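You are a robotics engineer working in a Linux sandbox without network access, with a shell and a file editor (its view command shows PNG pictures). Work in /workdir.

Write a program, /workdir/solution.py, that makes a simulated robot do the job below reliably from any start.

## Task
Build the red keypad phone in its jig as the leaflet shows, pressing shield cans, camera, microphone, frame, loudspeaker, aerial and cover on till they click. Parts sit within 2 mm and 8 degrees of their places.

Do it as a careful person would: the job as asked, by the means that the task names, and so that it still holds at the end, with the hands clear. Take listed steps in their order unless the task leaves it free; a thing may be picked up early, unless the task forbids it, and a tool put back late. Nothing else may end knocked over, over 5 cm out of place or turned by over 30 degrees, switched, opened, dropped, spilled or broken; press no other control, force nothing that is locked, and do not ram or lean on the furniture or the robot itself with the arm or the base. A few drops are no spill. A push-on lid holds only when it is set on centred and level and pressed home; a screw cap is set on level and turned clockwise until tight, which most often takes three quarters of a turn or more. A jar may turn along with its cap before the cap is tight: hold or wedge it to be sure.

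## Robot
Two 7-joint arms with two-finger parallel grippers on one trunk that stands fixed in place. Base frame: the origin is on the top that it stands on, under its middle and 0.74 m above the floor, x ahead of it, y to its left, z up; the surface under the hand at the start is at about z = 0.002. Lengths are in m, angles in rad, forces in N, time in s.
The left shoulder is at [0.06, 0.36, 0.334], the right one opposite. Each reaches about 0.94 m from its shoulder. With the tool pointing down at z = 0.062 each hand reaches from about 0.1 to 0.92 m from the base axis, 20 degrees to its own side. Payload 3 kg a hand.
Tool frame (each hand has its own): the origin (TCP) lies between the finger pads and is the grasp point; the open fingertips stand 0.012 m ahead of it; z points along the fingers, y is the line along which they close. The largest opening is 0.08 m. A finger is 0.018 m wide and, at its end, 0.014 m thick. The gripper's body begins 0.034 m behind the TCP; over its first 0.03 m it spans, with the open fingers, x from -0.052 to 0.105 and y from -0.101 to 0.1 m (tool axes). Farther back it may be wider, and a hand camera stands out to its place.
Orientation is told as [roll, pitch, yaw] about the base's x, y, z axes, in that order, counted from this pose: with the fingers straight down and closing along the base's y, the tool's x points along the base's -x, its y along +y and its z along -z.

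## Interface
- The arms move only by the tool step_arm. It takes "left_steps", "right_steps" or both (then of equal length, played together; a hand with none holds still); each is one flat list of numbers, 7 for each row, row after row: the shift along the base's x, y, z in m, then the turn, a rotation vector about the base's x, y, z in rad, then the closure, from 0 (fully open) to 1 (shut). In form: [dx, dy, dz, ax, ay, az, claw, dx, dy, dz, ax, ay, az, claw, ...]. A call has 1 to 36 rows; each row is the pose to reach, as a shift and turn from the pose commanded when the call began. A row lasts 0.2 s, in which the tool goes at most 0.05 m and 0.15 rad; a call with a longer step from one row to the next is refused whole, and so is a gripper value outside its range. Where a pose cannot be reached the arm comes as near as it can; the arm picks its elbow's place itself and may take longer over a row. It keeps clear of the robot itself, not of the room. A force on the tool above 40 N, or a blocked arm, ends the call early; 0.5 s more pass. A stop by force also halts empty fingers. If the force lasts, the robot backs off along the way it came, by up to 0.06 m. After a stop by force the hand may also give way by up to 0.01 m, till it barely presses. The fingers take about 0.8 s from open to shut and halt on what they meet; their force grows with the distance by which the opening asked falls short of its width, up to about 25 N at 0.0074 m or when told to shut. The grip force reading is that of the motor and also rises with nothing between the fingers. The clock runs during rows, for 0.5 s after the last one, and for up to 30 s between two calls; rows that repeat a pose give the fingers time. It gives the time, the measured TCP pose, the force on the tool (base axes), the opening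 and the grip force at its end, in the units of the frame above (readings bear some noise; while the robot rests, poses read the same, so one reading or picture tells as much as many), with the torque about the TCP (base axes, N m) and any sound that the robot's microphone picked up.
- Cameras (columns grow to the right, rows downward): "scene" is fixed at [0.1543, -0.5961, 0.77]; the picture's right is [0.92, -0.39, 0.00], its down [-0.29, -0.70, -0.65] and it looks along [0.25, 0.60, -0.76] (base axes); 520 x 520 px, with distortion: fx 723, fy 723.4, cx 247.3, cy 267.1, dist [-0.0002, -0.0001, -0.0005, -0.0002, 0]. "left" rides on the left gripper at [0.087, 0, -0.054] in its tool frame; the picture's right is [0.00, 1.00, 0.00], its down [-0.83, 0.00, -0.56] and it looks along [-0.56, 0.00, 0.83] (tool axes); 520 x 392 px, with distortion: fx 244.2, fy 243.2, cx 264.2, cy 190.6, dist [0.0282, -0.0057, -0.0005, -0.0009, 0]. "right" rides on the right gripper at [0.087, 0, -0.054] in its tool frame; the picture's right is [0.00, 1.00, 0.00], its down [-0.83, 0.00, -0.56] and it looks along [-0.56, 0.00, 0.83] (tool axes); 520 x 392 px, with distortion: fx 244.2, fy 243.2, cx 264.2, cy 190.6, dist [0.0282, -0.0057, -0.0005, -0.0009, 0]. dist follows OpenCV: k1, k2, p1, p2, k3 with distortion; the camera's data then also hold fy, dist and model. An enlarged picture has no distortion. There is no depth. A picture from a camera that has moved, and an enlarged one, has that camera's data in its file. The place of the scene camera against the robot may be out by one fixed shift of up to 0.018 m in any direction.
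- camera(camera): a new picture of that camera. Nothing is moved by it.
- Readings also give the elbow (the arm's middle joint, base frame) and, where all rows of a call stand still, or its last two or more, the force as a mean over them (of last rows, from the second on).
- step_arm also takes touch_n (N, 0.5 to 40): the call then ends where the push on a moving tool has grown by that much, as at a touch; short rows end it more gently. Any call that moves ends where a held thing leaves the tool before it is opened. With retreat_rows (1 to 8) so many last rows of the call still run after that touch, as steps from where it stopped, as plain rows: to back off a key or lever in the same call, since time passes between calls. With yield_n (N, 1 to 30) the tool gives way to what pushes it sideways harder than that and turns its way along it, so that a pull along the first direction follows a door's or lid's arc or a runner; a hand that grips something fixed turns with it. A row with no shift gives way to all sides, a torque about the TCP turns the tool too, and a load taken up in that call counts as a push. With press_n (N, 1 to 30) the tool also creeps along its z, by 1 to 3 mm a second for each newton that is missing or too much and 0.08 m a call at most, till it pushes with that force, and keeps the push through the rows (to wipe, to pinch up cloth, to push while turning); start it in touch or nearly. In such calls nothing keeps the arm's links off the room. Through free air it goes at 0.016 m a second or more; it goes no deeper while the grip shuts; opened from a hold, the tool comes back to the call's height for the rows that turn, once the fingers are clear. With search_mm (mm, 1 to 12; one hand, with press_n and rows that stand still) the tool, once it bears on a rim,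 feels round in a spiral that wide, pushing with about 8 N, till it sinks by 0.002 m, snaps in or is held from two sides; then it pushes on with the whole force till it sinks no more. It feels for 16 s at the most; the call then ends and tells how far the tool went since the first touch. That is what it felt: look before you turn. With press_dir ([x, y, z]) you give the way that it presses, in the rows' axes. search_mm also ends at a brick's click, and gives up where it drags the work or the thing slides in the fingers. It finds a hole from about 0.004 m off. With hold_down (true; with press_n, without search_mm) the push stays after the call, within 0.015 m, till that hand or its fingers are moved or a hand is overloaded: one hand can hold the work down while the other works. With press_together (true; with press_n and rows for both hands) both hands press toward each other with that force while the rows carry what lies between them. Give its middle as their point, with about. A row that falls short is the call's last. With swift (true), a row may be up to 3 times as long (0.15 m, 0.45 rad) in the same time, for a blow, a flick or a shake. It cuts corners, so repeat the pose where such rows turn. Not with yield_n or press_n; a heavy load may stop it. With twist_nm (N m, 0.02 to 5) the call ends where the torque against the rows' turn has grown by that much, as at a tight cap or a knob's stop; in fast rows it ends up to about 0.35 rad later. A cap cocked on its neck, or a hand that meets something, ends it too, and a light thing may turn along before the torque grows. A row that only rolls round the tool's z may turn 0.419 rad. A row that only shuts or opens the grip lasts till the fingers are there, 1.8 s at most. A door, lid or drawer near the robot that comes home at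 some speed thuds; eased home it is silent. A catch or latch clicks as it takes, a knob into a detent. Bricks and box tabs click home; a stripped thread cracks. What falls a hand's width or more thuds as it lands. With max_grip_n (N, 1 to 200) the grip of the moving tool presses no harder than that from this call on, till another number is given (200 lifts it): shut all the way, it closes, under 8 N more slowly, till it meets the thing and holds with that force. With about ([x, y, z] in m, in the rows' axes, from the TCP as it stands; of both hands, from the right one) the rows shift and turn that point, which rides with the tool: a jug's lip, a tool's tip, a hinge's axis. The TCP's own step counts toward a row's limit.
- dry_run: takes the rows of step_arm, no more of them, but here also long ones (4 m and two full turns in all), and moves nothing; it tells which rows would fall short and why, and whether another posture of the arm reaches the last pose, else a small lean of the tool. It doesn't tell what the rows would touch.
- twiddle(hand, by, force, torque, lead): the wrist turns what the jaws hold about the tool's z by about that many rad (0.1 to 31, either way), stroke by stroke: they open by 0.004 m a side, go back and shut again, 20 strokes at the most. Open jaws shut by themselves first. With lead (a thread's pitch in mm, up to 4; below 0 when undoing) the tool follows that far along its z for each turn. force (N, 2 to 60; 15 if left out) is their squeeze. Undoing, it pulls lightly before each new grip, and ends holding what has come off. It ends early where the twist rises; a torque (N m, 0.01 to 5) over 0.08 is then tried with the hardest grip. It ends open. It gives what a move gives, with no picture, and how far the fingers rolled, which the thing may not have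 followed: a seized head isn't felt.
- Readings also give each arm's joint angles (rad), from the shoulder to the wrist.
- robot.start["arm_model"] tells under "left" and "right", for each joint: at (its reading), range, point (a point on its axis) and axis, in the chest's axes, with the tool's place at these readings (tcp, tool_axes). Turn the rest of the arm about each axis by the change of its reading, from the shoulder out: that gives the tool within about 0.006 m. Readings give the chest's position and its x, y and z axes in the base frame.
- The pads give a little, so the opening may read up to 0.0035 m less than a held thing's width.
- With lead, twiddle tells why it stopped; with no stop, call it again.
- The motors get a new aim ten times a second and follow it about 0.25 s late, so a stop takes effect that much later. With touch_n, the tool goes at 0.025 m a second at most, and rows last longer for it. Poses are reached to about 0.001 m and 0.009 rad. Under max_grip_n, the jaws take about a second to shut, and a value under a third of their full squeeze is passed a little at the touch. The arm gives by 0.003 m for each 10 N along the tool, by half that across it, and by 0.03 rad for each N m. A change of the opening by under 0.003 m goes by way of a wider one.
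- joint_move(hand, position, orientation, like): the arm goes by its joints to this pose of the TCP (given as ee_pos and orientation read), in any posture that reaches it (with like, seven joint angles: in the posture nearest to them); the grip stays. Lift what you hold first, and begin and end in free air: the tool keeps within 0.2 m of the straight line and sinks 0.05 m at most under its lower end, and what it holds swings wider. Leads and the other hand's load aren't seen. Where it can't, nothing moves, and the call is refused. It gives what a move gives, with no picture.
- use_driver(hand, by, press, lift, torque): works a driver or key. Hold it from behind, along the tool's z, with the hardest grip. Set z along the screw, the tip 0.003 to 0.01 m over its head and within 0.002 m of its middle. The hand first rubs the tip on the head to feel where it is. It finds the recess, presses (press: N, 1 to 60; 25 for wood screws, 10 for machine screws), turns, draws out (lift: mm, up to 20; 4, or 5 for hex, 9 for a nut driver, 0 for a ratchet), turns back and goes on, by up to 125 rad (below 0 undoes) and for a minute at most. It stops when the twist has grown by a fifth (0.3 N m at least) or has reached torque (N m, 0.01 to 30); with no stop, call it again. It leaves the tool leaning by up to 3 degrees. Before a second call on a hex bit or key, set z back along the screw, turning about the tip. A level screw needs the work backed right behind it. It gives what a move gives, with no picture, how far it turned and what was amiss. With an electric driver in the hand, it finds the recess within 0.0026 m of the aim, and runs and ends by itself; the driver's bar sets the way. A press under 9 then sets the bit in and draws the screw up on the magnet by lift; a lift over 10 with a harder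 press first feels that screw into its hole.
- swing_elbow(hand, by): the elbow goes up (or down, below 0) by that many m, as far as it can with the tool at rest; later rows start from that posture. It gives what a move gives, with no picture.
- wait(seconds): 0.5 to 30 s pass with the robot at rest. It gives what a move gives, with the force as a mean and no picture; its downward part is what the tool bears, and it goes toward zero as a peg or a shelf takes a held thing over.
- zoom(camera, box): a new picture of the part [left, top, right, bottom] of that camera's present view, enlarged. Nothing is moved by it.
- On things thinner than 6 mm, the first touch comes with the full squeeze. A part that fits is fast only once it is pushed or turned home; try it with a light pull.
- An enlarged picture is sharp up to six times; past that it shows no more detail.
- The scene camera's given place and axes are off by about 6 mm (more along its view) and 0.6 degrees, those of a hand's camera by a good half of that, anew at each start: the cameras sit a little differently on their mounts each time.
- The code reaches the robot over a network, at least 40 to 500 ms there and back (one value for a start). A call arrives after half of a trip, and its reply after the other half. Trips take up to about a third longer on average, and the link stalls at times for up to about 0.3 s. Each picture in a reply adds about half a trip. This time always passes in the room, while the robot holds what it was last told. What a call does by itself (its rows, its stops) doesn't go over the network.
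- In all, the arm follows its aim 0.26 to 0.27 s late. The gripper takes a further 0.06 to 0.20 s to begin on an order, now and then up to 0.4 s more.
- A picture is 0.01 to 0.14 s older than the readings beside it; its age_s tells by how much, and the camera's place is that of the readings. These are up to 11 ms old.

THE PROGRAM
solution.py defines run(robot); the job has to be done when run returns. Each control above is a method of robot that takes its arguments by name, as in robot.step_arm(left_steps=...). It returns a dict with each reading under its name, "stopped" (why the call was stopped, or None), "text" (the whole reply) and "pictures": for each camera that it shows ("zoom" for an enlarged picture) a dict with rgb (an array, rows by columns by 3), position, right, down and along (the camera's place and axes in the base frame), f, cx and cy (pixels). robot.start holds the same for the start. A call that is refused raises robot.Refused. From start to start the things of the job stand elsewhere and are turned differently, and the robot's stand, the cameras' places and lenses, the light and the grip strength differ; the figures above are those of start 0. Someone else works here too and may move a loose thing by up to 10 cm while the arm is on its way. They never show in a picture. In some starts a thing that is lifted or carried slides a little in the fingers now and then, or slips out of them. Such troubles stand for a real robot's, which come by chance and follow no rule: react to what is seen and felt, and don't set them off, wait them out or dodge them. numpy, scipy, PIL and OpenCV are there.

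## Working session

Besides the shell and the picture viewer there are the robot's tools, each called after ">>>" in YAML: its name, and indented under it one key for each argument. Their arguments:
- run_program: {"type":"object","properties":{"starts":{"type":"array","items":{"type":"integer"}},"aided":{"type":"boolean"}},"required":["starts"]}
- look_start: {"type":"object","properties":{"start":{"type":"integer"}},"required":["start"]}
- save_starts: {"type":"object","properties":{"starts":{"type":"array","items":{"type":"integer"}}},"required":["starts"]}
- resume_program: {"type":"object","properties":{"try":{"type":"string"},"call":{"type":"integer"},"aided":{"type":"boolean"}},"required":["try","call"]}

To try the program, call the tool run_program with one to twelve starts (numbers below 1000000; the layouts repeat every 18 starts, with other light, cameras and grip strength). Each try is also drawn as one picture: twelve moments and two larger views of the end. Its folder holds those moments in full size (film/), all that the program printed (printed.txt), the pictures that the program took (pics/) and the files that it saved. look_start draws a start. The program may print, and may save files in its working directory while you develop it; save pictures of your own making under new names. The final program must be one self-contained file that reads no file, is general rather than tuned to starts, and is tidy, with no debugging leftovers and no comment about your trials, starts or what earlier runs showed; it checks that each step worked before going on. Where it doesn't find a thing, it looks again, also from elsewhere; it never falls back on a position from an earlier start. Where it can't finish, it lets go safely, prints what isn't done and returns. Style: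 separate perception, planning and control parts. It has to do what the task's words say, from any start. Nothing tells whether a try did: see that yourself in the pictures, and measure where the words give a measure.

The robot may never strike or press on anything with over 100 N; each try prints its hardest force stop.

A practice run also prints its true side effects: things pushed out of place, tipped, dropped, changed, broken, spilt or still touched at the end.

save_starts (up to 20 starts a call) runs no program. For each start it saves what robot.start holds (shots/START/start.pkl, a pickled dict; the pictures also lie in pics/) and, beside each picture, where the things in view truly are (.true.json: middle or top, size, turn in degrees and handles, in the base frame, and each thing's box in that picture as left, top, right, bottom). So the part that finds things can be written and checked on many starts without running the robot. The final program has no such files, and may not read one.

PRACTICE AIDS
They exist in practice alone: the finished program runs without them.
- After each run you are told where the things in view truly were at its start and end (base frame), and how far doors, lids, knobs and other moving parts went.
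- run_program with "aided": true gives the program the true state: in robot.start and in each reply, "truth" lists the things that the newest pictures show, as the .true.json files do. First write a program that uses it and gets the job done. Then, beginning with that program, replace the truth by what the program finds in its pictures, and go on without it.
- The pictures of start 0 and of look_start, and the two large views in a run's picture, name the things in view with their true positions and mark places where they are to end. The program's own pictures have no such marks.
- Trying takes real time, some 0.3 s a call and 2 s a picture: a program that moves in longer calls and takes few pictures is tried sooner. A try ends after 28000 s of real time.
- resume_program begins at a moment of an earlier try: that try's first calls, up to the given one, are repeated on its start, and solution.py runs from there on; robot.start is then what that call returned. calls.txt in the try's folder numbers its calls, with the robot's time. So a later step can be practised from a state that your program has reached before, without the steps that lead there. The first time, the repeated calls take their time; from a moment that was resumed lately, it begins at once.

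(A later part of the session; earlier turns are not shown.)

```bash
cd /workdir && cat src/c_see.py src/d_find.py
```

```text
# ======================================================================================
# Perception: hand cameras
# ======================================================================================

PICTURE = np.array([520, 392])
NOMINAL_FOCAL = 244.0
NOMINAL_MOUNT = np.array([[0, -0.8271, -0.5621, 86.5], [1, 0, 0, 0], [0, -0.5621, 0.8271, -53.7], [0, 0, 0, 1]])
MAT_BLUE = np.array([46, 107, 130])


def is_blue(rgb):
    red, green, blue = np.moveaxis(np.asarray(rgb, np.float32), -1, 0)
    return (blue > 1.8 * red) & (green > 1.7 * red) & (blue > green) & (blue > 30)


def is_green(rgb):
    red, green, blue = np.moveaxis(np.asarray(rgb, np.float32), -1, 0)
    return (green > 1.35 * red) & (green > 1.08 * blue) & (green > 30)


class Eye:
    """A hand camera: how it sits on its tool, and how its reported place differs from the tool's readings."""

    def __init__(self):
        self.mount = NOMINAL_MOUNT.copy()
        self.focal_gain = 1.0
        self.colour_gain = np.ones(3)
        self.differences, self.blues = [], np.zeros((0, 3))

    def balance(self, rgb):
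        """Sets the colour gains by the blue mat, where the picture shows some of it."""
        pixels = rgb[::6, ::6]
        self.blues = np.vstack([self.blues, pixels[is_blue(pixels)]])
        if len(self.blues) > 200:
            self.colour_gain = MAT_BLUE / np.median(self.blues, axis=0)

    def tool_pose(self, picture, reading):
        """The tool's pose from the camera's reported place, which is steadier than the reading."""
        camera = np.eye(4)
        axes = np.array([picture["right"], picture["down"], picture["along"]]).T
        camera[:3, :3], camera[:3, 3] = Rotation.from_matrix(axes).as_matrix(), 1000 * np.array(picture["position"])
        expected = reading @ NOMINAL_MOUNT
        self.differences.append(np.r_[camera[:3, 3] - expected[:3, 3], rotvec(camera @ inverse(expected))])
        bias = np.mean(self.differences, axis=0)
        camera[:3, :3] = pose(turn=-bias[3:])[:3, :3] @ camera[:3, :3]
        return shifted(camera, -bias[:3]) @ inverse(NOMINAL_MOUNT)


class View:
    """One enlarged picture, with the pose of the tool and the opening of the fingers at the time."""

    def __init__(self, picture, eye, tool, opening):
        self.image = log_colour(picture["rgb"] * eye.colour_gain)
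        self.focal, self.centre = picture["f"], np.array([picture["cx"], picture["cy"]])
        self.eye, self.tool, self.opening = eye, tool, opening

    @property
    def camera(self):
        return self.tool @ self.eye.mount

    def project(self, points):
        local = apply(inverse(self.camera), points)
        return local[..., :2] / np.maximum(local[..., 2:], 1.0) * self.focal * self.eye.focal_gain + self.centre

    def pixel_size(self, point):
        return np.linalg.norm(point - self.camera[:3, 3]) / self.focal

    def sees(self, points, margin=3):
        """Whether the points lie in the picture, and not behind a finger."""
        pixels = self.project(points)
        inside = np.all((pixels > margin) & (pixels < PICTURE - 1 - margin), axis=-1)
        start = self.eye.mount[:3, 3]
        rays = apply(inverse(self.tool), points) - start
        half = self.opening / 2
        for side, (width, thickness, z0, z1) in itertools.product((-1, 1), [(9.5, 15, -12, 12.3), (14, 32, -45, -8)]):
            corners = np.array([[-width, side * (half + 0.6), z0], [width, side * (half + thickness), z1]])
            crossings = (corners.reshape(2, *[1] * (rays.ndim - 1), 3) - start) / (rays + 1e-9)
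            enter, leave = crossings.min(0).max(-1), crossings.max(0).min(-1)
            inside &= (enter > leave) | (enter > 0.995)
        return inside

    def sample(self, pixels, blur=0.0):
        image = cv2.GaussianBlur(self.image, (0, 0), blur) if blur > 0.6 else self.image
        return cv2.remap(image, pixels.astype(np.float32), None, cv2.INTER_LINEAR, borderMode=cv2.BORDER_REPLICATE)

    def shows(self, test, points):
        """Whether the points, in rows and columns, are in view and their colour passes the test."""
        return self.sees(points) & test(np.exp(self.sample(self.project(points), 0.8)) - 20)


# ======================================================================================
# Perception: fitting a model's edges to pictures
# ======================================================================================

LEVEL = np.array([50, 50, 1e-3, 1e-5, 1e-5, 1.0])  # how far a fit may go: shift along and turn about x, y, z
UPRIGHT = np.array([50, 50, 50, 1e-5, 1e-5, 1.0])
FREE = np.array([50, 50, 50, 1.0, 1.0, 1.0])


class Trace:
    """The strength of the picture's edges along short lines across a model's visible edges."""

    HALF = 14
    FAINT = 0.025

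    def __init__(self, model, T, view, reach, cover=()):
        eye = view.camera[:3, 3]
        points = apply(T, model.points)
        seen = view.sees(points) & ~model.hides(model.points, apply(inverse(T), eye))
        for other, place in cover:
            seen &= ~other.hides(apply(inverse(place), points), apply(inverse(place), eye))
        self.view, self.index, points = view, np.flatnonzero(seen), points[seen]
        self.pixels = view.project(points)
        outward = model.normals[seen] @ T[:3, :3].T
        along = unit(view.project(points + 0.1 * np.cross(T[:3, 2], outward)) - self.pixels)
        self.across = along[:, ::-1] * [1, -1]
        self.across *= np.sign(np.sum(self.across * (view.project(points + 0.1 * outward) - self.pixels), 1))[:, None]
        self.pixel_size = view.pixel_size(T[:3, 3])
        self.step = max(0.7, reach / self.pixel_size / (self.HALF - 3))
        self.offsets = np.arange(-self.HALF, self.HALF + 1) * self.step
        local = apply(inverse(view.camera), points)
        slope = np.c_[self.across * view.focal, -np.sum(self.across * (self.pixels - view.centre), 1)] / local[:, 2:]
        slope = slope @ view.camera[:3, :3].T
        self.jacobian = np.c_[slope, np.cross(points - T[:3, 3], slope)]
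        self.strength = np.zeros((len(points), len(self.offsets)))
        if len(points):
            lines = self.pixels[:, None] + self.across[:, None] * self.offsets[:, None]
            sideways = np.array([-1.5, 0, 1.5])[:, None, None, None] * self.step * along[:, None]
            taps = view.sample((lines + sideways).reshape(-1, len(self.offsets), 2), 0.5 * self.step)
            gradient = gaussian_filter1d(taps.reshape(3, *lines.shape[:2], 3).mean(0), 1.0, axis=1, order=1)
            contrast = model.contrasts[seen][:, None]
            signed = np.maximum(-np.sum(gradient * contrast, -1), 0)
            self.strength = np.where(contrast.any(-1), signed, np.linalg.norm(gradient, axis=-1))

    def peaks(self):
        """Per line, 0 to 1 at each local peak of the edge strength, and 0 elsewhere."""
        s = self.strength
        peak = (s >= np.roll(s, 1, 1)) & (s > np.roll(s, -1, 1))
        peak[:, [0, -1]] = False
        return peak * s**2 / (s**2 + self.FAINT**2) * np.sqrt(s / (s.max(1, keepdims=True, initial=0) + 1e-9))

    def nearest(self, window):
        """Per line, the offset in pixels and the weight of the best edge within about the window."""
        spread = max(window / self.pixel_size, 1.5)
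        merit = self.peaks() * np.exp(-0.5 * (self.offsets / spread) ** 2)
        rows, best = np.arange(len(merit)), np.clip(merit.argmax(1), 1, 2 * self.HALF - 1)
        before, here, after = (self.strength[rows, best + k] for k in (-1, 0, 1))
        between_steps = np.clip((before - after) / (2 * (before - 2 * here + after) - 1e-9), -0.5, 0.5)
        return self.offsets[best] + between_steps * self.step, merit[rows, best]


def moved(T, change):
    """T shifted and turned about its own origin, in base axes."""
    out = pose(turn=change[3:]) @ T
    out[:3, 3] = T[:3, 3] + change[:3]
    return out


def sweep(model, T, views, reach, cover=()):
    """The best pose on a grid of shifts and turns within the thing's own plane."""
    steps = np.linspace(-reach, reach, 11)
    turns = steps * min(1 / model.radius, 0.2 / reach) if model.symmetry else [0.0]
    grid = np.array(list(itertools.product(steps, steps, turns)))
    changes = np.c_[grid[:, :2] @ T[:3, :2].T, grid[:, 2:] * T[:3, 2]]
    score = -1e-3 * np.linalg.norm(grid, axis=1)
    for view in views:
        trace = Trace(model, T, view, 1.3 * reach, cover)
        merit = gaussian_filter1d(trace.peaks(), 1.2, axis=1, mode="constant")
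        cells = np.round(changes @ trace.jacobian.T / trace.step).astype(int) + trace.HALF
        score += merit[np.arange(len(merit)), np.clip(cells, 0, 2 * trace.HALF)].sum(1)
    return moved(T, changes[score.argmax()])


@dataclass
class Fit:
    pose: np.ndarray
    support: float  # share of the visible edges that the pictures show
    likeness: float  # share of the visible faces that have their colour
    visible: float  # share of the edges in view

    @property
    def score(self):
        return self.support * self.likeness


def fit(model, T, views, reach=3.0, freedom=LEVEL, cover=(), axes=np.eye(4)):
    """Refines a pose that is out by up to about reach. The freedom is given along the axes."""
    start, spin = T, np.kron(np.eye(2), axes[:3, :3])
    stiffness = spin @ np.diag((freedom * [1, 1, 1, 1, 1, 1 if model.symmetry else 1e-3]) ** -2) @ spin.T
    while reach > 0.7:
        T = sweep(model, T, views, reach, cover)
        reach /= 3
    for window in (0.7, 0.5, 0.35, 0.25):
        rows, targets, weights = [], [], []
        for view in views:
            trace = Trace(model, T, view, 2.5 * window, cover)
            offsets, merit = trace.nearest(window)
            noise = max(0.25, 0.8 * trace.pixel_size) / trace.pixel_size
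            rows.append(trace.jacobian / noise), targets.append(offsets / noise), weights.append(merit)
        rows, targets, weights = np.vstack(rows), np.concatenate(targets), np.concatenate(weights)
        gone = np.r_[T[:3, 3] - start[:3, 3], rotvec(T @ inverse(start))]
        change = np.zeros(6)
        for _ in range(4):
            w = weights / (1 + (targets - rows @ change) ** 2) / 4
            change = np.linalg.solve(rows.T * w @ rows + stiffness, rows.T * w @ targets - stiffness @ gone)
        T = moved(T, change)
    visible = len(weights) / len(model.points) / len(views)
    return Fit(T, float(weights.mean()) if len(weights) else 0.0, likeness(model, T, views, cover), visible)


def colour_match(seen, expected):
    """0 to 1: how alike two log colours are. Brightness counts for little."""
    difference = seen - expected
    brightness = difference.mean(-1)
    tint = difference - brightness[..., None]
    return 1 / (1 + (np.sum(tint**2, -1) / 0.25**2 + brightness**2 / 0.6**2) ** 2 / 4)


def likeness(model, T, views, cover=()):
    matches = []
    points = apply(T, model.face_points)
    for view in views:
        eye = view.camera[:3, 3]
        seen = view.sees(points) & ~model.hides(model.face_points, apply(inverse(T), eye))
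        for other, place in cover:
            seen &= ~other.hides(apply(inverse(place), points), apply(inverse(place), eye))
        if seen.any():
            colours = view.sample(view.project(points[seen])[None], 1.0)[0]
            matches.append(colour_match(colours, model.colours[model.face_owners[seen]]))
    return float(np.concatenate(matches).mean()) if matches else 0.0


def along_sight(T, view, rise):
    """T moved along the line of sight until it is higher by the rise."""
    ray = T[:3, 3] - view.camera[:3, 3]
    return shifted(T, ray * rise / ray[2])


def resolve(model, T, views, cover=(), heights=(0, -4, 4, -8, 8, -12, 12)):
    """The pose from several pictures, given one that suits the first but may be at a wrong height or slope."""
    starts = [along_sight(T, views[0], h) for h in heights if -3 < T[2, 3] + h < 32]
    fits = []
    for start in starts or [T]:
        fits.append(fit(model, fit(model, start, views, 2.0, UPRIGHT, cover).pose, views, 0.7, FREE, cover))
        if fits[-1].support > 0.75:
            break
    return max(fits, key=lambda f: f.score)


def calibrate(model, T, views):
    """Sets the mount and the focal length of the camera by pictures of a thing whose height is known."""
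    eye, height = views[0].eye, T[2, 3]

    def place(unknowns):
        eye.mount, eye.focal_gain = NOMINAL_MOUNT @ pose(unknowns[:3], unknowns[3:6]), 1 + unknowns[6]
        return flat(*unknowns[7:9], height, unknowns[9])

    def misses(unknowns):
        there = place(unknowns)
        out = [w * np.sum(across * (view.project(apply(there, points)) - pixels), 1)
               for view, points, pixels, across, w in edges]
        return np.concatenate([*out, unknowns[:7] / [8, 8, 8, 0.02, 0.02, 0.02, 0.004]])

    unknowns = np.r_[np.zeros(7), T[:2, 3], yaw_of(T)]
    for reach, rises in ((8.0, (0, -2.5, 2.5, -5, 5, -7.5, 7.5)), (2.0, (0, -1.5, 1.5)), (0.7, (0,))):
        edges, T = [], place(unknowns)
        for view in views:
            alone = max((fit(model, along_sight(T, view, rise), [view], reach, UPRIGHT) for rise in rises),
                        key=lambda f: f.support)
            trace = Trace(model, alone.pose, view, 0.7)
            offsets, merit = trace.nearest(0.3)
            pixels = trace.pixels + trace.across * offsets[:, None]
            weight = merit * trace.pixel_size / 0.25 * (alone.support > 0.55)
            edges.append((view, model.points[trace.index], pixels, trace.across, weight))
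        unknowns = least_squares(misses, unknowns, loss="soft_l1", x_scale="jac").x
    return fit(model, place(unknowns), views, 0.7)
# ======================================================================================
# Perception: searching for a model anywhere in the pictures from one camera place
# ======================================================================================


class Sheet:
    """The pictures from one camera place, laid out on a level plane. Rows run along y, columns along x."""

    PLANE = 10.0
    DIRECTIONS = 8

    def __init__(self, views, middle, half_size, cell):
        self.views, self.cell, self.eye = views, cell, views[0].camera[:3, 3]
        self.corner = np.array(middle[:2]) - half_size
        size = np.ceil(2 * np.broadcast_to(half_size, 2) / cell / 8).astype(int) * 8
        self.image, self.valid = np.zeros((*size[::-1], 3), np.float32), np.zeros(size[::-1], bool)
        corners = np.float32([(0, 0), (size[0], 0), size, (0, size[1])]) / 4 + np.float32(size) * 3 / 8
        coarse = self.ground(np.moveaxis(np.mgrid[3.5:size[1]:8, 3.5:size[0]:8][::-1], 0, -1))
        for view in views:
            seen = np.kron(view.sees(coarse, margin=6), np.ones((8, 8), bool))
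            warp = cv2.getPerspectiveTransform(corners, np.float32(view.project(self.ground(corners))))
            self.image[seen] = cv2.warpPerspective(view.image, warp, tuple(map(int, size)), borderMode=cv2.BORDER_REPLICATE,
                                                   flags=cv2.INTER_LINEAR | cv2.WARP_INVERSE_MAP)[seen]
            self.valid |= seen
        self.levels = {}

    def ground(self, cells):
        xy = self.corner + cells * self.cell
        return np.concatenate([xy, np.full((*xy.shape[:-1], 1), self.PLANE)], axis=-1)

    def level(self, shrink):
        """The sheet at a coarser scale, and per direction how clear an edge lies at or next to each cell."""
        if shrink not in self.levels:
            image = cv2.resize(self.image, None, fx=1 / shrink, fy=1 / shrink, interpolation=cv2.INTER_AREA)
            valid = cv2.erode(np.uint8(self.valid[::shrink, ::shrink]), np.ones((3, 3)))
            gx, gy = (cv2.Sobel(image, cv2.CV_32F, k, 1 - k, scale=1 / 8) for k in (1, 0))
            xx, xy, yy = ((a * b).sum(-1) for a, b in ((gx, gx), (gx, gy), (gy, gy)))
            edges = []
            for angle in np.arange(self.DIRECTIONS) * 2 * np.pi / self.DIRECTIONS:
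                along = (xx - yy) * np.float32(np.cos(angle)) + 2 * xy * np.float32(np.sin(angle))
                edge = np.maximum(along / (xx + yy + 0.045**2), 0) * valid
                edges.append(np.uint8(40 * edge + 60 * cv2.dilate(edge, np.ones((3, 3)))))
            self.levels[shrink] = image, valid, edges
        return self.levels[shrink]

    def maps(self, model, cells_per_radius):
        """The scale that suits the model, and at that scale the maps of edges and of the model's colours."""
        shrink = int(np.clip(2 ** np.round(np.log2(model.radius / cells_per_radius / self.cell)), 1, 8))
        image, valid, edges = self.level(shrink)
        return shrink, edges, [np.uint8(100 * colour_match(image, shade) * valid) for shade in model.template[3]]

    def direction(self, normals):
        angles = np.arctan2(normals[..., 1], normals[..., 0])
        return np.round(angles / np.pi * self.DIRECTIONS).astype(int) % self.DIRECTIONS

    def search(self, model, rest, count):
        """The likeliest level poses of a thing whose underside is at about the height rest, with their scores."""
        shrink, edges, faces = self.maps(model, 22)
        rows, columns = edges[0].shape
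        top = rest + model.patches[0].z
        scale = (self.eye[2] - self.PLANE) / (self.eye[2] - top) / self.cell / shrink
        pad = int(model.radius * scale) + 2
        edges, faces = ([np.pad(m, pad).astype(np.uint16) for m in maps] for maps in (edges, faces))
        points, normals, spots, _, shade_of = model.template

        def total(maps, which, offsets):
            sums = np.zeros((rows, columns), np.uint16)
            for k, (x, y) in zip(which, np.round(offsets[:, :2] * scale).astype(int) + pad):
                sums += maps[k][y:y + rows, x:x + columns]
            return sums.astype(np.float32) / (100 * len(which))

        period = 2 * np.pi / model.symmetry if model.symmetry else 1e-3
        best, yaws = np.zeros((2, rows, columns), np.float32)
        for yaw in np.linspace(0, period, int(period * model.radius * scale / 2.2) + 1, endpoint=False):
            turn = flat(0, 0, 0, yaw)
            score = total(edges, self.direction(apply(turn, normals)), apply(turn, points))
            score *= total(faces, shade_of, apply(turn, spots))
            yaws[score > best] = yaw
            np.maximum(best, score, out=best)
        found = []
        for _ in range(count):
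            row, column = np.unravel_index(best.argmax(), best.shape)
            ray = self.ground(np.array([column, row]) * shrink + (shrink - 1) / 2) - self.eye
            middle = self.eye + ray * (top - self.eye[2]) / ray[2]
            found.append((float(best[row, column]), flat(*middle[:2], rest, yaws[row, column])))
            cv2.circle(best, (int(column), int(row)), int(0.6 * model.radius * scale) + 1, 0, -1)
        return found

    def rate(self, model, maps, turns, places):
        """Scores for many poses, given as rotation matrices (n, 3, 3) and positions (n, 3)."""
        shrink, edges, faces = maps
        points, normals, spots, _, shade_of = model.template

        def cells(local):
            rays = local @ turns.transpose(0, 2, 1) + (places - self.eye)[:, None]
            xy = self.eye[:2] + rays[..., :2] * (self.PLANE - self.eye[2]) / rays[..., 2:]
            return ((xy - self.corner) / self.cell + 0.5) / shrink

        def mean(layers, which, at):
            at = np.clip(at.astype(int), 0, np.array(layers[0].shape[::-1]) - 1)
            return np.array(layers)[which, at[..., 1], at[..., 0]].mean(1) / 100

        at = cells(points)
        along = cells(points + np.cross(UP, normals)) - at
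        return mean(edges, self.direction(along[..., ::-1] * [1, -1]), at) * mean(faces, shade_of, cells(spots))


def close_sheet(view, model, T, spare):
    """A sheet of one picture, round a thing at T."""
    eye = view.camera[:3, 3]
    stretch = (eye[2] - Sheet.PLANE) / (eye[2] - T[2, 3] - model.size[2])
    return Sheet([view], eye + stretch * (T[:3, 3] - eye), stretch * (model.radius + spare), model.radius / 44)


def hunt(model, T, views, cover=()):
    """The pose of a thing that may lie aslant near T, by trying many poses and narrowing down on the best."""
    random = np.random.default_rng(0)
    sheets = [close_sheet(view, model, T, 25) for view in views]
    ray = T[:3, 3] - sheets[0].eye
    spread = np.array([1.0, 1.0, 6.0, 0.35, 0.35, 0.15])
    guesses = random.normal(0, spread, (6000, 6)) + [0, 0, 3, 0, 0, 0]
    for detail, rounds in ((11, (0.4, 0.3, 0.2)), (22, (0.15, 0.1, 0.06))):
        maps = [sheet.maps(model, detail) for sheet in sheets]
        for share in rounds:
            turns = Rotation.from_rotvec(guesses[:, 3:]).as_matrix() @ T[:3, :3]
            places = T[:3, 3] + guesses[:, :3] + guesses[:, 2:3] * [*ray[:2] / ray[2], 0]
            places += model.size[2] * (T[:3, 2] - turns[:, :, 2])
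            score = np.prod([sheet.rate(model, m, turns, places) for sheet, m in zip(sheets, maps)], axis=0)
            best = np.argsort(-score)[:150]
            guesses = np.vstack([guesses[best], np.repeat(guesses[best], 12, 0) + random.normal(0, share * spread, (1800, 6))])
    fits = []
    for i in best[::25]:
        start = pose(places[i])
        start[:3, :3] = turns[i]
        fits.append(fit(model, fit(model, start, views, 1.0, FREE, cover).pose, views, 0.7, FREE, cover))
    return max(fits, key=lambda f: f.score)


def corner_likeness(model, T, view):
    """How well the corners show the thing's colour; it tells which way a cut corner points."""
    body = model.patches[0]
    pixels = view.project(apply(T, np.c_[0.92 * body.outline, np.full(len(body.outline), body.z)]))
    return float(colour_match(view.sample(pixels[None])[0], model.colours[0]).mean())


def measure(model, T, views, cover=()):
    """The pose of a thing near T from two pictures, the steeper one first."""
    result = resolve(model, T, views, cover)
    if model.symmetry == 1 and model.radius < 20:
        turned = fit(model, result.pose @ flat(0, 0, 0, np.pi), views, 0.7, FREE, cover)
        result = max(result, turned, key=lambda f: f.support + corner_likeness(model, f.pose, views[0]))
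    if result.support < 0.65 and model.radius < 20:
        result = max(result, resolve(model, T @ flat(0, 0, 0, np.pi / 2), views, cover), key=lambda f: f.score)
    if result.support < 0.65:
        result = max(result, hunt(model, T, views, cover), key=lambda f: f.score)
    return result


def laid_flat(model, T, views, levels, cover=()):
    """A pose that is level but for noise, fitted as level, and on one of the levels if it is near that."""
    if tilt_of(T) > max(0.025, 0.7 / model.radius):
        return T
    T = fit(model, levelled(T), views, 0.7, UPRIGHT, cover).pose
    rise = min(np.array(levels) - T[2, 3], key=abs)
    return fit(model, along_sight(T, views[-1], rise), views[-1:], 0.7, LEVEL, cover).pose if abs(rise) < 1 else T


def align(model, T, looks, cover):
    """Fits a thing of known height in the last picture of two looks, and shifts the looks till they agree on it."""
    fits = [fit(model, T, views[-1:], 1.5, LEVEL, cover) for views in looks]
    if any(result.support < 0.5 or result.visible < 0.08 for result in fits):
        return T
    agreed = between(fits[0].pose, fits[1].pose, 0.65)
    for result, views in zip(fits, looks):
        for view in views:
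            view.tool = agreed @ inverse(result.pose) @ view.tool
    return agreed


def measure_held(model, view, held):
    """Fits a part in the fingers, in the tool's frame. As they close it may ride up, but hardly across."""
    freedom = np.array([0.2, 1, 3, 0.1, 0.1, 0.3]) if model.radius < 25 else np.array([3, 3, 3, 0.05, 0.05, 0.1])
    fits = []
    for rise, reach in ((0, 1.5), (-1.5, 1.5), (1.5, 1.5), (0, 4)):
        fits.append(fit(model, view.tool @ pose((0, 0, rise)) @ held, [view], reach, freedom, axes=view.tool))
        if fits[-1].support > 0.7:
            break
    best = max(fits, key=lambda f: f.support)
    return replace(best, pose=inverse(view.tool) @ best.pose)
```

```bash
cd /workdir && cat src/d_survey.py src/e_kin.py
```

```text
# ======================================================================================
# Perception: the bench
# ======================================================================================

TALLEST, LEAFLET_SLOPE = 275.0, 1.38


def is_marking(model, T, view, others):
    """Whether what looks like the thing at T has rather the colours that another one bears there."""
    points = apply(T, model.face_points)
    seen = view.sample(view.project(points)[None], 1.0)[0]
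    own = colour_match(seen, model.colours[model.face_owners]).mean()
    for other, place in others:
        labels = other.label_at(apply(inverse(place), points))
        if other.radius > model.radius and np.mean(colour_match(seen, other.colours[labels]) * other.known[labels]) > own + 0.05:
            return True
    return False


def sightings(model, sheets, rest, enough=0.6, others=()):
    """The places where the pictures may show the thing, as (score, pose), the likeliest first."""
    found = []
    for sheet in list(sheets):
        for match, T in sheet.search(model, rest, 3):
            views = [view for view in sheet.views if view.sees(model.rim(T)).mean() > 0.1]
            if views and match > 0.25:
                result = fit(model, T, views, 1.5 + model.radius / 20)
                found.append((match * result.score / (1 + 2 * is_marking(model, result.pose, views[0], others)), result.pose))
        if any(score > enough for score, _ in found):
            sheets.insert(0, sheets.pop(sheets.index(sheet)))
            break
    return sorted(found, key=lambda sighting: -sighting[0])


def apart(A, B):
    return np.linalg.norm(A[:2, 3] - B[:2, 3])


def is_low(rgb):
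    """Nothing tall on the bench is blue or green."""
    return is_green(rgb) | ((rgb[..., 2] > 1.6 * rgb[..., 0]) & (rgb[..., 2] > 60))


def beyond(model, T, points):
    """How far the points lie outside the thing's outline, seen from above; negative inside."""
    local = (points[..., :2] - T[:2, 3]) @ levelled(T)[:2, :2]
    return np.max(np.abs(local) - model.size[:2] / 2, axis=-1)


def covers(model, T, points, margin=0.0):
    return beyond(model, T, points) < margin


def top_of(model, T):
    return T[2, 3] + model.size[2] + model.radius * np.sin(tilt_of(T))


class Ground:
    """Where the mats lie, where they are bare, and what stands tall on them."""

    CELL = 2.5
    CORNER = np.array([0.0, -1000.0])
    SHAPE = (400, 800)

    def __init__(self, views):
        self.views = views
        xy = np.moveaxis(np.indices(self.SHAPE), 0, -1) * self.CELL + self.CORNER
        self.points = np.dstack([xy, np.full(self.SHAPE, MAT_TOP)])
        self.blue, self.green = (self._large_areas(test) for test in (is_blue, is_green))
        self.blue_mat, self.green_mat = self._hull(self.blue), self._hull(self.green)

    def _large_areas(self, test):
        seen = np.any([view.shows(test, self.points) for view in self.views], axis=0)
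        labels, _ = label(binary_opening(seen, iterations=2))
        return (labels > 0) & (np.bincount(labels.ravel())[labels] * self.CELL**2 > 9000)

    def _hull(self, cells):
        hull = np.zeros(self.SHAPE, np.uint8)
        if cells.any():
            cv2.fillConvexPoly(hull, cv2.convexHull(np.int32(np.argwhere(cells)[:, ::-1])), 1)
        return hull > 0

    def cell_of(self, points):
        cells = np.round((points[..., :2] - self.CORNER) / self.CELL).astype(int)
        return tuple(np.moveaxis(np.clip(cells, 0, np.array(self.SHAPE) - 1), -1, 0))

    def height_at(self, points):
        cells = self.cell_of(points)
        return MAT_TOP * (self.blue_mat[cells] | self.green_mat[cells])

    def tall_things(self, flat_things, where):
        """Heights at the points of all that hides the mats and is not known to be flat."""
        blue_zone, green_zone = (np.maximum.accumulate(mat, axis=0) for mat in (self.blue_mat, self.green_mat))
        green_zone = np.maximum.accumulate(green_zone[:, ::-1], axis=1)[:, ::-1]
        hidden = (blue_zone | green_zone) & ~self.blue & ~self.green
        for model, T in flat_things:
            hidden &= ~covers(model, T, self.points, 6)
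        hidden = binary_opening(hidden, iterations=4)
        ahead = np.cumsum(hidden, axis=0)
        depth = (ahead - np.maximum.accumulate(ahead * ~hidden, axis=0)) * self.CELL
        limit = np.where(blue_zone, np.minimum(LEAFLET_SLOPE * depth, TALLEST), TALLEST * hidden)
        heights = limit[self.cell_of(where)]
        for z in np.arange(TALLEST, 20, -15):
            points = np.dstack([where, np.full(heights.shape, z)])
            past = [view.shows(is_low, points) for view in self.views]
            heights[np.any(past, axis=0) & (heights > z)] = z
        return heights


class Bench:
    """What is known of the things on the bench."""

    def __init__(self):
        self.jig, self.trays, self.parts = phone_kit()
        self.ground = None
        self.stands = []  # the pedestals that the parts have left

    def loose(self):
        return [part for part in self.parts if not part.fitted]

    def things(self, but=()):
        known = [thing for thing in [self.jig, *self.trays, *self.parts] if thing.pose is not None]
        return [(thing.model, thing.pose) for thing in known if thing not in but] + self.stands

    def neighbours(self, part, T):
        """The other parts that may hide some of this one at T."""
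        return [(other.model, other.pose) for other in self.parts if other is not part and other.pose is not None
                and apart(other.pose, T) < other.model.radius + part.model.radius + 8]

    def find_jig(self, sheets):
        leads = sightings(self.jig.model, sheets, MAT_TOP)
        if leads and leads[0][0] > 0.4:
            self.jig.pose = self.jig.model.turned_to(leads[0][1], -np.pi / 2)
        return self.jig.pose is not None

    def find_part(self, part, sheets, least):
        """Takes the best sighting that is at least this good. Of poses that look alike, it keeps the part's own."""
        leads = [T for score, T in sightings(part.model, sheets, part.rest, others=self.things(but=[part])) if score > least]
        if leads:
            yaw = -np.pi / 2 if part.pose is None else yaw_of(part.pose)
            part.leads = [T for i, T in enumerate(leads) if all(apart(T, before) > 12 for before in leads[:i])][:4]
            part.leads = [part.model.turned_to(T, yaw) for T in part.leads]
            part.pose = part.leads.pop(0)
        return bool(leads)

    def find_trays(self, sheets):
        for tray in self.trays:
            own = [part.pose[:3, 3] for part in self.loose() if part.tray is tray and part.pose is not None]
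            leads = [(score * covers(tray.model, T, np.reshape(own, (-1, 3)), -8).sum(), T)
                     for score, T in sightings(tray.model, sheets, MAT_TOP, enough=1.0)]
            score, T = max(leads, key=lambda lead: lead[0], default=(0, None))
            if score > 0.2 * max(len(own), 1):
                tray.pose = tray.model.turned_to(T, -np.pi / 2)

    def take_stock(self, sheets):
        for part in self.parts:
            self.find_part(part, sheets, 0.25)
        self.find_trays(sheets)
        for part in self.parts:
            if part.pose is not None and part.tray and part.tray.pose is not None:
                part.pose = part.model.turned_to(part.pose, yaw_of(part.tray.pose))

    @staticmethod
    def stands_on_tray(part):
        tray = part.tray
        return (tray is not None and tray.pose is not None and abs(part.pose[2, 3] - part.rest) < 2
                and covers(tray.model, tray.pose, part.pose[:3, 3]))

    def move_with_load(self, carrier, T):
        """Notes that a tray or the jig has gone to T, and with it all that lies on it."""
        def moved_on(place):
            return T @ inverse(carrier.pose) @ place if covers(carrier.model, carrier.pose, place[:3, 3]) else place

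        self.stands = [(model, moved_on(place)) for model, place in self.stands]
        for part in self.parts:
            part.pose = None if part.pose is None else moved_on(part.pose)
        carrier.pose = T

    def blocker(self, part):
        """A loose part that lies on this one or on the jig."""
        for other in self.loose():
            if other is not part and other.pose is not None and other.model.radius < 40:
                rim = other.model.rim(other.pose)
                on_part = other.model.radius < part.model.radius and covers(part.model, part.pose, rim, 3).any()
                if on_part or covers(self.jig.model, self.jig.pose, rim, -1).any():
                    return other
        return None

    def measure_hosts(self, part, looks):
        """Fits the parts that carry others anew, as they shift a little under each press."""
        if part.model.radius > 60:
            align(self.jig.model, self.jig.pose, looks, self.neighbours(self.jig, self.jig.pose) + [(part.model, part.place)])
            return
        part.host.pose = align(part.host.model, part.host.pose, looks, self.neighbours(part.host, part.host.pose))
        log("   host", part.host.name, desc(inverse(self.jig.pose) @ part.host.pose))
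        for other in self.parts:
            if other.fitted and other.model.radius < 60:
                other.pose = other.place
            elif other.fitted and other is not part.host and any(guest.host is other for guest in self.loose()):
                result = fit(other.model, other.pose, [views[-1] for views in looks], 1.0, LEVEL, self.neighbours(other, other.pose))
                log("   host", other.name, desc(inverse(self.jig.pose) @ result.pose), "sup %.2f vis %.2f" % (result.support, result.visible))
                if result.support > 0.5 and result.visible > 0.08:
                    other.pose = between(other.pose, result.pose, 0.6)

    def drop(self, part):
        """Takes a part that was lost in the air to lie on what is under it."""
        T = levelled(part.pose)
        part.pose = at_height(T, np.median(self.heights_under(part, T)))

    def heights_under(self, part, T):
        return depths_in(self.things(but=[part]), self.ground, part.model.rim(T) * [1, 1, 0])


def misfit(part):
    """How far the part's outline lies from its place: sideways, and upward."""
    T = part.model.turned_to(part.pose, yaw_of(part.place))
    off = part.model.rim(T) - part.model.rim(part.place)
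    return np.linalg.norm(off.mean(0)[:2]) + part.model.radius * abs(wrap(yaw_of(T) - yaw_of(part.place))) / 2, off[:, 2].max()


def lies_in_place(part):
    """Whether the part is in its pocket, or, if it has yet to click, in the pocket's mouth."""
    sideways, up = misfit(part)
    slack = 0.25 * min(part.nudges, 2)
    return sideways < 1.7 and up < CLICK_RISE + 1.4 if part.press else max(sideways, up) < 1.2 + slack


def lies_near_place(part):
    sideways, up = misfit(part)
    return sideways < 3.5 and up < 5


# ======================================================================================
# Planning: arm kinematics
# ======================================================================================


def turn_about(axis, angle):
    """Rotation matrices (n, 3, 3) about unit axes (n, 3) by angles (n)."""
    K = np.cross(np.eye(3), axis[..., None, :])
    s, c = np.sin(angle)[..., None, None], np.cos(angle)[..., None, None]
    return np.eye(3) + s * K + (1 - c) * (K @ K)


def angle_about(axis, a, b):
    """Angle about the axis that takes a to b; both stand square to it."""
    return np.arctan2(np.sum(axis * np.cross(a, b), -1), np.sum(a * b, -1))


class Kinematics:
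    """Forward and closed-form inverse kinematics of one arm, from the robot's arm model."""

    def __init__(self, model, chest):
        self.at = np.array(model["at"])
        self.limits = np.array(model["range"])
        self.axes = unit(np.array(model["axis"]))
        self.points = apply(chest, 1000 * np.array(model["point"]))
        self.axes = self.axes @ chest[:3, :3].T
        self.tool = np.eye(4)
        self.tool[:3, :3] = Rotation.from_matrix(np.array(model["tool_axes"]).T).as_matrix()
        self.tool[:3, 3] = 1000 * np.array(model["tcp"])
        self.tool = chest @ self.tool
        shoulder, upper, elbow, wrist, _, flange = self.points[1:]
        self.shoulder = shoulder
        self.upper_arm, self.forearm = np.linalg.norm(elbow - shoulder), np.linalg.norm(wrist - elbow)
        along = self.tool[:3, 2]
        self.wrist_back = (self.tool[:3, 3] - wrist) @ along
        aside = self.tool[:3, 3] - wrist - self.wrist_back * along
        self.wrist_aside = np.linalg.norm(aside)
        upper_axis = unit(upper - shoulder)
        fore_axis = self.axes[4] * np.sign(self.axes[4] @ (elbow - wrist))
        self.upper_offset = np.arccos(upper_axis @ unit(elbow - shoulder))
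        self.fore_offset = np.arccos(fore_axis @ unit(elbow - wrist))
        plane = np.cross(fore_axis, shoulder - wrist)
        natural = [upper_axis, plane, fore_axis, np.cross(along, aside), along]
        self.signs = [np.sign(a @ b) for a, b in zip(self.axes[2:], natural)]

    def forward(self, q):
        """Joint points (n, 7, 3), joint axes (n, 7, 3) and tool poses (n, 4, 4) for angles (n, 7)."""
        q = np.atleast_2d(q)
        R, t = np.tile(np.eye(3), (len(q), 1, 1)), np.zeros((len(q), 3))
        points, axes = [], []
        for i in range(7):
            points.append(R @ self.points[i] + t)
            axes.append(R @ self.axes[i])
            R = turn_about(axes[i], q[:, i] - self.at[i]) @ R
            t = points[i] - R @ self.points[i]
        tools = np.tile(np.eye(4), (len(q), 1, 1))
        tools[:, :3, :3], tools[:, :3, 3] = R @ self.tool[:3, :3], R @ self.tool[:3, 3] + t
        return np.stack(points, 1), np.stack(axes, 1), tools

    def postures(self, T, steps=120):
        """All joint angles (n, 7) within the limits that reach T, sampled round the tool's axis."""
        phi = np.tile(np.linspace(0, 2 * np.pi, steps, endpoint=False), 4)[:, None]
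        branch = np.tile(np.repeat([1.0, -1.0], steps), 2)[:, None]
        flip = np.repeat([1.0, -1.0], 2 * steps)[:, None]
        along = np.broadcast_to(T[:3, 2], (len(phi), 3))
        aside = np.cos(phi) * T[:3, 0] + np.sin(phi) * T[:3, 1]
        wrist = T[:3, 3] - self.wrist_back * along - self.wrist_aside * aside
        span = np.linalg.norm(self.shoulder - wrist, axis=1, keepdims=True)
        back = (self.shoulder - wrist) / span
        a, b = self.upper_arm, self.forearm
        with np.errstate(invalid="ignore"):
            at_wrist = np.arccos((b * b + span**2 - a * a) / (2 * b * span)) + self.fore_offset
            at_shoulder = np.arccos((a * a + span**2 - b * b) / (2 * a * span)) + self.upper_offset
            u, v = np.sum(back * aside, 1, keepdims=True), np.sum(back * along, 1, keepdims=True)
            lean = np.arctan2(v, u) + branch * np.arccos(np.cos(at_wrist) / np.hypot(u, v))
        fore = np.cos(lean) * aside + np.sin(lean) * along
        plane = unit(np.cross(fore, back))
        upper = -np.cos(at_shoulder) * back + np.sin(at_shoulder) * np.cross(back, plane)
        wanted = [s * w for s, w in zip(self.signs, [upper, plane, fore, np.cross(along, aside), along])]
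        wanted = [flip * unit(np.cross(self.axes[0], upper))] + wanted + [T[:3, 0]]
        held = list(self.axes[1:]) + [self.tool[:3, 0]]
        R, q = np.tile(np.eye(3), (len(phi), 1, 1)), np.zeros((len(phi), 7))
        for i in range(7):
            axis = R @ self.axes[i]
            angle = angle_about(axis, R @ held[i], wanted[i])
            R = turn_about(axis, angle) @ R
            middle = self.limits[i].mean()
            q[:, i] = middle + wrap(self.at[i] + angle - middle)
        return q[self.joint_room(q) > 0]

    def joint_room(self, q):
        """How far the joint nearest to a limit stands from it."""
        return np.minimum(q - self.limits[:, 0], self.limits[:, 1] - q).min(-1)
```

```bash
cd /workdir && cat src/f_plan.py
```

```text
# ======================================================================================
# Planning: keeping clear. Arms are balls; all clearances are counted beyond a margin.
# ======================================================================================

TIP = 12.3  # from the TCP to the fingertips
TRAVEL_HEIGHT = 55.0  # of the TCP: the fingertips then clear all that lies flat on the bench
ROOM_MARGIN, SELF_MARGIN = 3.0, 18.0
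CLUTTER = 17.0  # the height of things that lie about
HAND_BALLS = np.array([(0, y, -68, 34) for y in (-68, -34, 0, 34, 68)]
                      + [(x, y, -46, 12) for x in (-16, 16) for y in (-89, 89)]
                      + [(92, 0, -65, 21), (95, 11, -52, 9), (95, -11, -52, 9), (55, 0, -88, 20)]
                      + [(-38, 0, -61, 22), (0, -64, -128, 28)]
                      + [(0, 0, -125, 50), (0, 0, -165, 50), (0, 0, -235, 50)])
FINGER_BALLS = np.array([(0, y, z, r) for y in (-44, 0, 44) for z, r in ((-24, 16), (0, 11))])
NOBODY = np.array([[[0, 0, 1e4, 0]]])


class Room:
    """The walls, and a height map of what stands tall on the bench."""

    CELL = 5.0
    CORNER = np.array([50.0, -800.0, 0.0])
    SHAPE = (150, 360, 76)

    def __init__(self):
        self.ground = np.moveaxis(np.indices(self.SHAPE[:2]), 0, -1) * self.CELL + self.CORNER[:2]
        self.far_wall = self.left_wall = self.heights = self.distances = None
        self.clutter = np.full(self.SHAPE[:2], CLUTTER)

    def furnish(self, far_wall, left_wall, heights):
        self.far_wall, self.left_wall, self.heights = far_wall, left_wall, heights
        free = np.arange(self.SHAPE[2]) * self.CELL >= heights[..., None]
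        self.distances = (distance_transform_edt(free).astype(np.float32) - 0.5) * self.CELL

    def strew(self, things, ground):
        """Notes how low a small ball may come over what lies flat on the bench."""
        self.clutter = np.where(ground.green_mat[ground.cell_of(self.ground)], CLUTTER, ground.height_at(self.ground))
        for model, T in things:
            self.clutter = np.maximum(self.clutter, top_of(model, T) - beyond(model, T, self.ground).clip(0) ** 2 / 40)

    def over_clutter(self, points):
        cells = np.moveaxis((points - self.CORNER)[..., :2] / self.CELL, -1, 0)
        return points[..., 2] - map_coordinates(self.clutter, cells, order=0, mode="nearest")

    def distance(self, points):
        cells = np.moveaxis((points - self.CORNER) / self.CELL, -1, 0)
        things = map_coordinates(self.distances, cells, order=1, mode="nearest")
        return np.minimum(things, np.minimum(self.far_wall - points[..., 0], self.left_wall - points[..., 1]))


def gaps(a, b):
    """Least distance between two sets of balls (n, k, 4), for each of the n postures."""
    apart = np.linalg.norm(a[:, :, None, :3] - b[:, None, :, :3], axis=-1)
    return (apart - a[:, :, None, 3] - b[:, None, :, 3]).min((1, 2))


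class Planner:
    """Chooses postures for one arm, and ways between them."""

    def __init__(self, kinematics, room, mast, scene_camera):
        self.kinematics, self.room = kinematics, room
        x, y, top = kinematics.shoulder
        self.stand = np.array([(x, y, top - depth, 80 if depth >= 200 else 58) for depth in range(0, 330, 40)]
                              + [(*mast[:2], z, 30) for z in range(20, 700, 35)] + [(mast[0] + 50, mast[1], 50, 35)]
                              + [(*scene_camera, 50)])[None]
        self.other = NOBODY
        self.load, self.floor = np.zeros((0, 4)), TRAVEL_HEIGHT
        self.refused = np.full((1, 7), 9.0)  # postures that the robot would not take
        self.missed = []  # tool poses to which the arm did not get
        self.visited = []  # postures that it has come through
        self.random = np.random.default_rng(0)

    def carry(self, points=(), floor=TRAVEL_HEIGHT):
        """Takes account of a load, given by points in the tool's frame, and of the height that it needs of the TCP."""
        self.load, self.floor = np.array([(*point, 5) for point in points]).reshape(-1, 4), floor

    def shun(self, q):
        self.refused = np.vstack([self.refused, q])

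    def is_open(self, points):
        """Whether nothing tall stands at the points."""
        balls = np.c_[points, np.zeros(len(points))][None]
        return self.room.distance(points).min() > 0 and gaps(balls, self.stand).min() > 0

    def balls(self, q):
        """Balls (n, k, 4) of the upper arm, of the forearm with the hand, and of the fingers; and the tool poses."""
        points, axes, tools = self.kinematics.forward(q)
        shoulder, upper, elbow, wrist = (points[:, i] for i in (1, 2, 3, 4))

        def ball(centre, radius):
            return np.c_[centre, np.full(len(centre), radius)]

        def carried(local):
            centres = np.einsum("nij,kj->nki", tools[:, :3, :3], local[:, :3]) + tools[:, None, :3, 3]
            return np.dstack([centres, np.tile(local[:, 3], (len(tools), 1))])

        inner = [ball(joint + side * axes[:, i], 62) for joint, i in ((shoulder, 1), (elbow, 3)) for side in (-60, 60)]
        inner += [ball(shoulder + share * (upper - shoulder), 62) for share in (0.4, 0.7)]
        outer = [ball(wrist + share * (elbow - wrist), 60) for share in (0, 0.55, 0.75)]
        outer += [ball(wrist + share * (elbow - wrist) - 72 * axes[:, 5], 52) for share in (0, 0.25)]
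        outer = np.concatenate([np.stack(outer, 1), carried(HAND_BALLS)], axis=1)
        return np.stack(inner, 1), outer, carried(np.vstack([FINGER_BALLS, self.load])), tools

    def body(self, q):
        """The balls that the other arm keeps clear of; it gives the shoulder's housings a wide berth."""
        points, axes, _ = self.kinematics.forward(q)
        housings = [[(*points[0, 1] + side * axes[0, 1] + 30 * UP, 88) for side in (-80, 80)]]
        return np.concatenate([*self.balls(q)[:3], self.stand[:, :9], housings], axis=1) + [0, 0, 0, 10]

    def clearance(self, q):
        """Clearances (n, 2) from the room and from the robot itself, and the tool poses."""
        inner, outer, fingers, tools = self.balls(q)
        whole = np.concatenate([inner, outer, fingers], axis=1)
        room = (self.room.distance(whole[..., :3]) - np.where(whole[..., 3] > 40, 1.15, 1) * whole[..., 3]).min(1)
        room = np.minimum(room, (self.room.over_clutter(outer[..., :3]) - outer[..., 3]).min(1))
        hand = np.concatenate([outer[:, 5:], fingers], axis=1)
        own = [gaps(whole[:, 6:], self.stand), gaps(hand, inner[:, [0, 1, 4, 5]]) + 15,
               gaps(inner[:, 2:], self.stand[:, 9:]), gaps(whole, self.other),
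               SELF_MARGIN + 100 * (np.abs(np.atleast_2d(q)[:, None] - self.refused).max(-1).min(1) - 0.2)]
        return np.c_[room - ROOM_MARGIN, np.min(own, axis=0) - SELF_MARGIN], tools

    def postures(self, T):
        """The clear postures that reach T, and how awkward each is."""
        q = self.kinematics.postures(T)
        joint_room = self.kinematics.joint_room(q)
        q, joint_room = q[joint_room > 0.03], joint_room[joint_room > 0.03]
        if not len(q):
            return q, np.zeros(0)
        clear = self.clearance(q)[0]
        snug = (clear - [0, 12]).min(1)
        elbow = self.kinematics.forward(q)[0][:, 3] - self.kinematics.shoulder
        outward = unit((T[:3, 3] - self.kinematics.shoulder) * [1, 1, 0])
        cost = (np.abs(np.cross(outward, elbow)[:, 2]) / 100 + np.maximum(60 - elbow[:, 2], 0) / 50
                + 4 * np.maximum(1 - joint_room / 0.25, 0) ** 2 + 4 * np.maximum(1 - snug / 35, 0) ** 2 + np.maximum(-snug, 0) / 3
                + 0.5 * np.abs(q[:, 4]) + np.maximum(np.abs(q[:, 2]) - 0.8, 0))
        cost += sum(12 for missed in self.missed if np.all(np.abs(missed - T) < [0.15, 0.15, 0.15, 10]))
        return q[clear.min(1) > 0], cost[clear.min(1) > 0]

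    def rate(self, poses):
        """Postures for the first pose from which the others follow by short moves, and the cost of each."""
        q, cost = self.postures(poses[-1])
        for T in poses[-2::-1]:
            if not len(q):
                break
            before, own = self.postures(T)
            step = np.abs(before[:, None] - q).max(-1)
            onward = np.where(step < 0.45, cost + 3 * step, np.inf).min(1)
            q, cost = before[onward < np.inf], ((own + onward) / 2)[onward < np.inf]
        return q, cost

    def effort(self, poses):
        return self.rate(poses)[1].min(initial=np.inf)

    def is_free(self, start, goal, berth):
        """Whether turning the joints evenly keeps clear, stays high, and keeps near the straight line.

        Away from its ends, the way gives the room a berth.
        """
        turn = np.abs(goal - start).max()
        shares = np.linspace(0, 1, int(turn / 0.025) + 3)[:, None]
        clear, tools = self.clearance(start + shares * (goal - start))
        path = tools[:, :3, 3]
        off_line = np.linalg.norm(path - path[0] - shares * (path[-1] - path[0]), axis=1)
        wanted = np.minimum(clear[0] + 2 * berth * turn * shares, clear[-1] + 2 * berth * turn * (1 - shares))
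        return (np.all(clear > np.minimum(wanted, berth) - 1) and off_line.max() < 150
                and path[:, 2].min() > max(min(path[0, 2], path[-1, 2]) - 40, min(self.floor, *path[[0, -1], 2]) - 3)
                and (-tools[:, 2, 2]).min() > min(-tools[0, 2, 2], -tools[-1, 2, 2], 0.8) - 0.1)

    def waypoints(self, start, goal, spread, count):
        """Clear postures scattered round the way between two others, with the fingers down."""
        found = []
        for share in self.random.uniform(-0.2, 1.2, count).clip(0, 1):
            middle = start + share * (goal - start)
            first, there, last = self.kinematics.forward([start, middle, goal])[2]
            spot = first[:3, 3] + share * (last[:3, 3] - first[:3, 3]) + self.random.normal(0, spread, 3) * [1, 1, 0]
            height = max(spot[2], self.floor + 4) + abs(self.random.normal(0, 1.5 * spread))
            yaw = yaw_of(there @ FINGERS_DOWN) + self.random.normal(0, spread / 100)
            q, cost = self.postures(tool_down(*spot[:2], height, yaw))
            if len(q):
                found += [q[np.argmin(np.linalg.norm(q - near, axis=1) + 0.15 * cost)] for near in (start, middle, goal)]
        return np.unique(np.reshape(found, (-1, 7)), axis=0)

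    def route(self, start, goal, berth, spread, count):
        """The shortest free chain of postures to the goal, over scattered waypoints; None where there is none."""
        nodes = np.vstack([start, goal, *self.visited[:count // 2], self.waypoints(start, goal, spread, count)])
        lengths = np.linalg.norm((nodes[:, None] - nodes) * [1, 1, 1, 1, 1, 1, 0.5], axis=-1)
        lengths = 0.4 + lengths + 0.1 * lengths**2
        free = set()
        for _ in range(4 * count + 1):
            total, onward = dijkstra(lengths, indices=1, return_predecessors=True)
            if np.isinf(total[0]):
                return None
            chain = [0]
            while chain[-1] != 1:
                chain.append(onward[chain[-1]])
            for a, b in zip(chain, chain[1:]):
                if (a, b) not in free and not self.is_free(nodes[a], nodes[b], berth):
                    lengths[a, b] = lengths[b, a] = np.inf
                    break
                free.add((a, b))
            else:
                return list(nodes[chain[1:]])
        return None

    def stages(self, start, goal, straighten, splits=3):
        """The way to the goal, cut into stages until the tool keeps its height and its slope."""
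        middle = (start + goal) / 2
        first, there, last = self.kinematics.forward([start, middle, goal])[2]
        lean = [inverse(levelled_tool(T)) @ T for T in (first, last)]
        off = (first[:3, 3] + last[:3, 3]) / 2 - there[:3, 3]
        wanted = shifted(levelled_tool(there), off * [straighten, straighten, 1]) @ between(*lean, 0.5)
        if splits and (not -5 < off[2] < 2 or straighten * np.linalg.norm(off) > 15 or wanted[:3, 2] @ there[:3, 2] < 0.9995):
            q = self.postures(wanted)[0]
            if len(q):
                q = q[np.linalg.norm(q - middle, axis=1).argmin()]
                return self.stages(start, q, straighten, splits - 1) + self.stages(q, goal, straighten, splits - 1)
        return [goal]

    def low_route(self, start, goal):
        """A free way on which a load stays low, so that it has not far to fall; None where there is none."""
        for straighten, berth in ((0, 20), (1, 20), (0, 10), (1, 10)):
            way = self.stages(start, goal, straighten)
            if all(self.is_free(a, b, berth) for a, b in zip([start, *way], way)):
                return way
        return None

    def way_to(self, start, poses):
        """Postures that lead to the first of the poses; None where there are none."""
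        goals, cost = self.rate(poses)
        cost = cost + 0.6 * np.linalg.norm(goals - start, axis=1)
        for _ in range(4):
            if not np.isfinite(cost).any():
                break
            goal = goals[cost.argmin()]
            way = self.low_route(start, goal) if len(self.load) else None
            log(*(["    low", way and len(way), "floor %.0f" % self.floor] if len(self.load) else []), end="\n" * bool(len(self.load)))
            for search in ((20, 0, 0), (20, 25, 8), (20, 70, 25), (10, 25, 10), (0, 100, 70)):
                way = way or self.route(start, goal, *search)
            if way:
                self.visited = [*way[::-1], start, *self.visited[:30]]
                return way
            cost[np.abs(goals - goal).max(1) < 0.3] = np.inf
        return None
```

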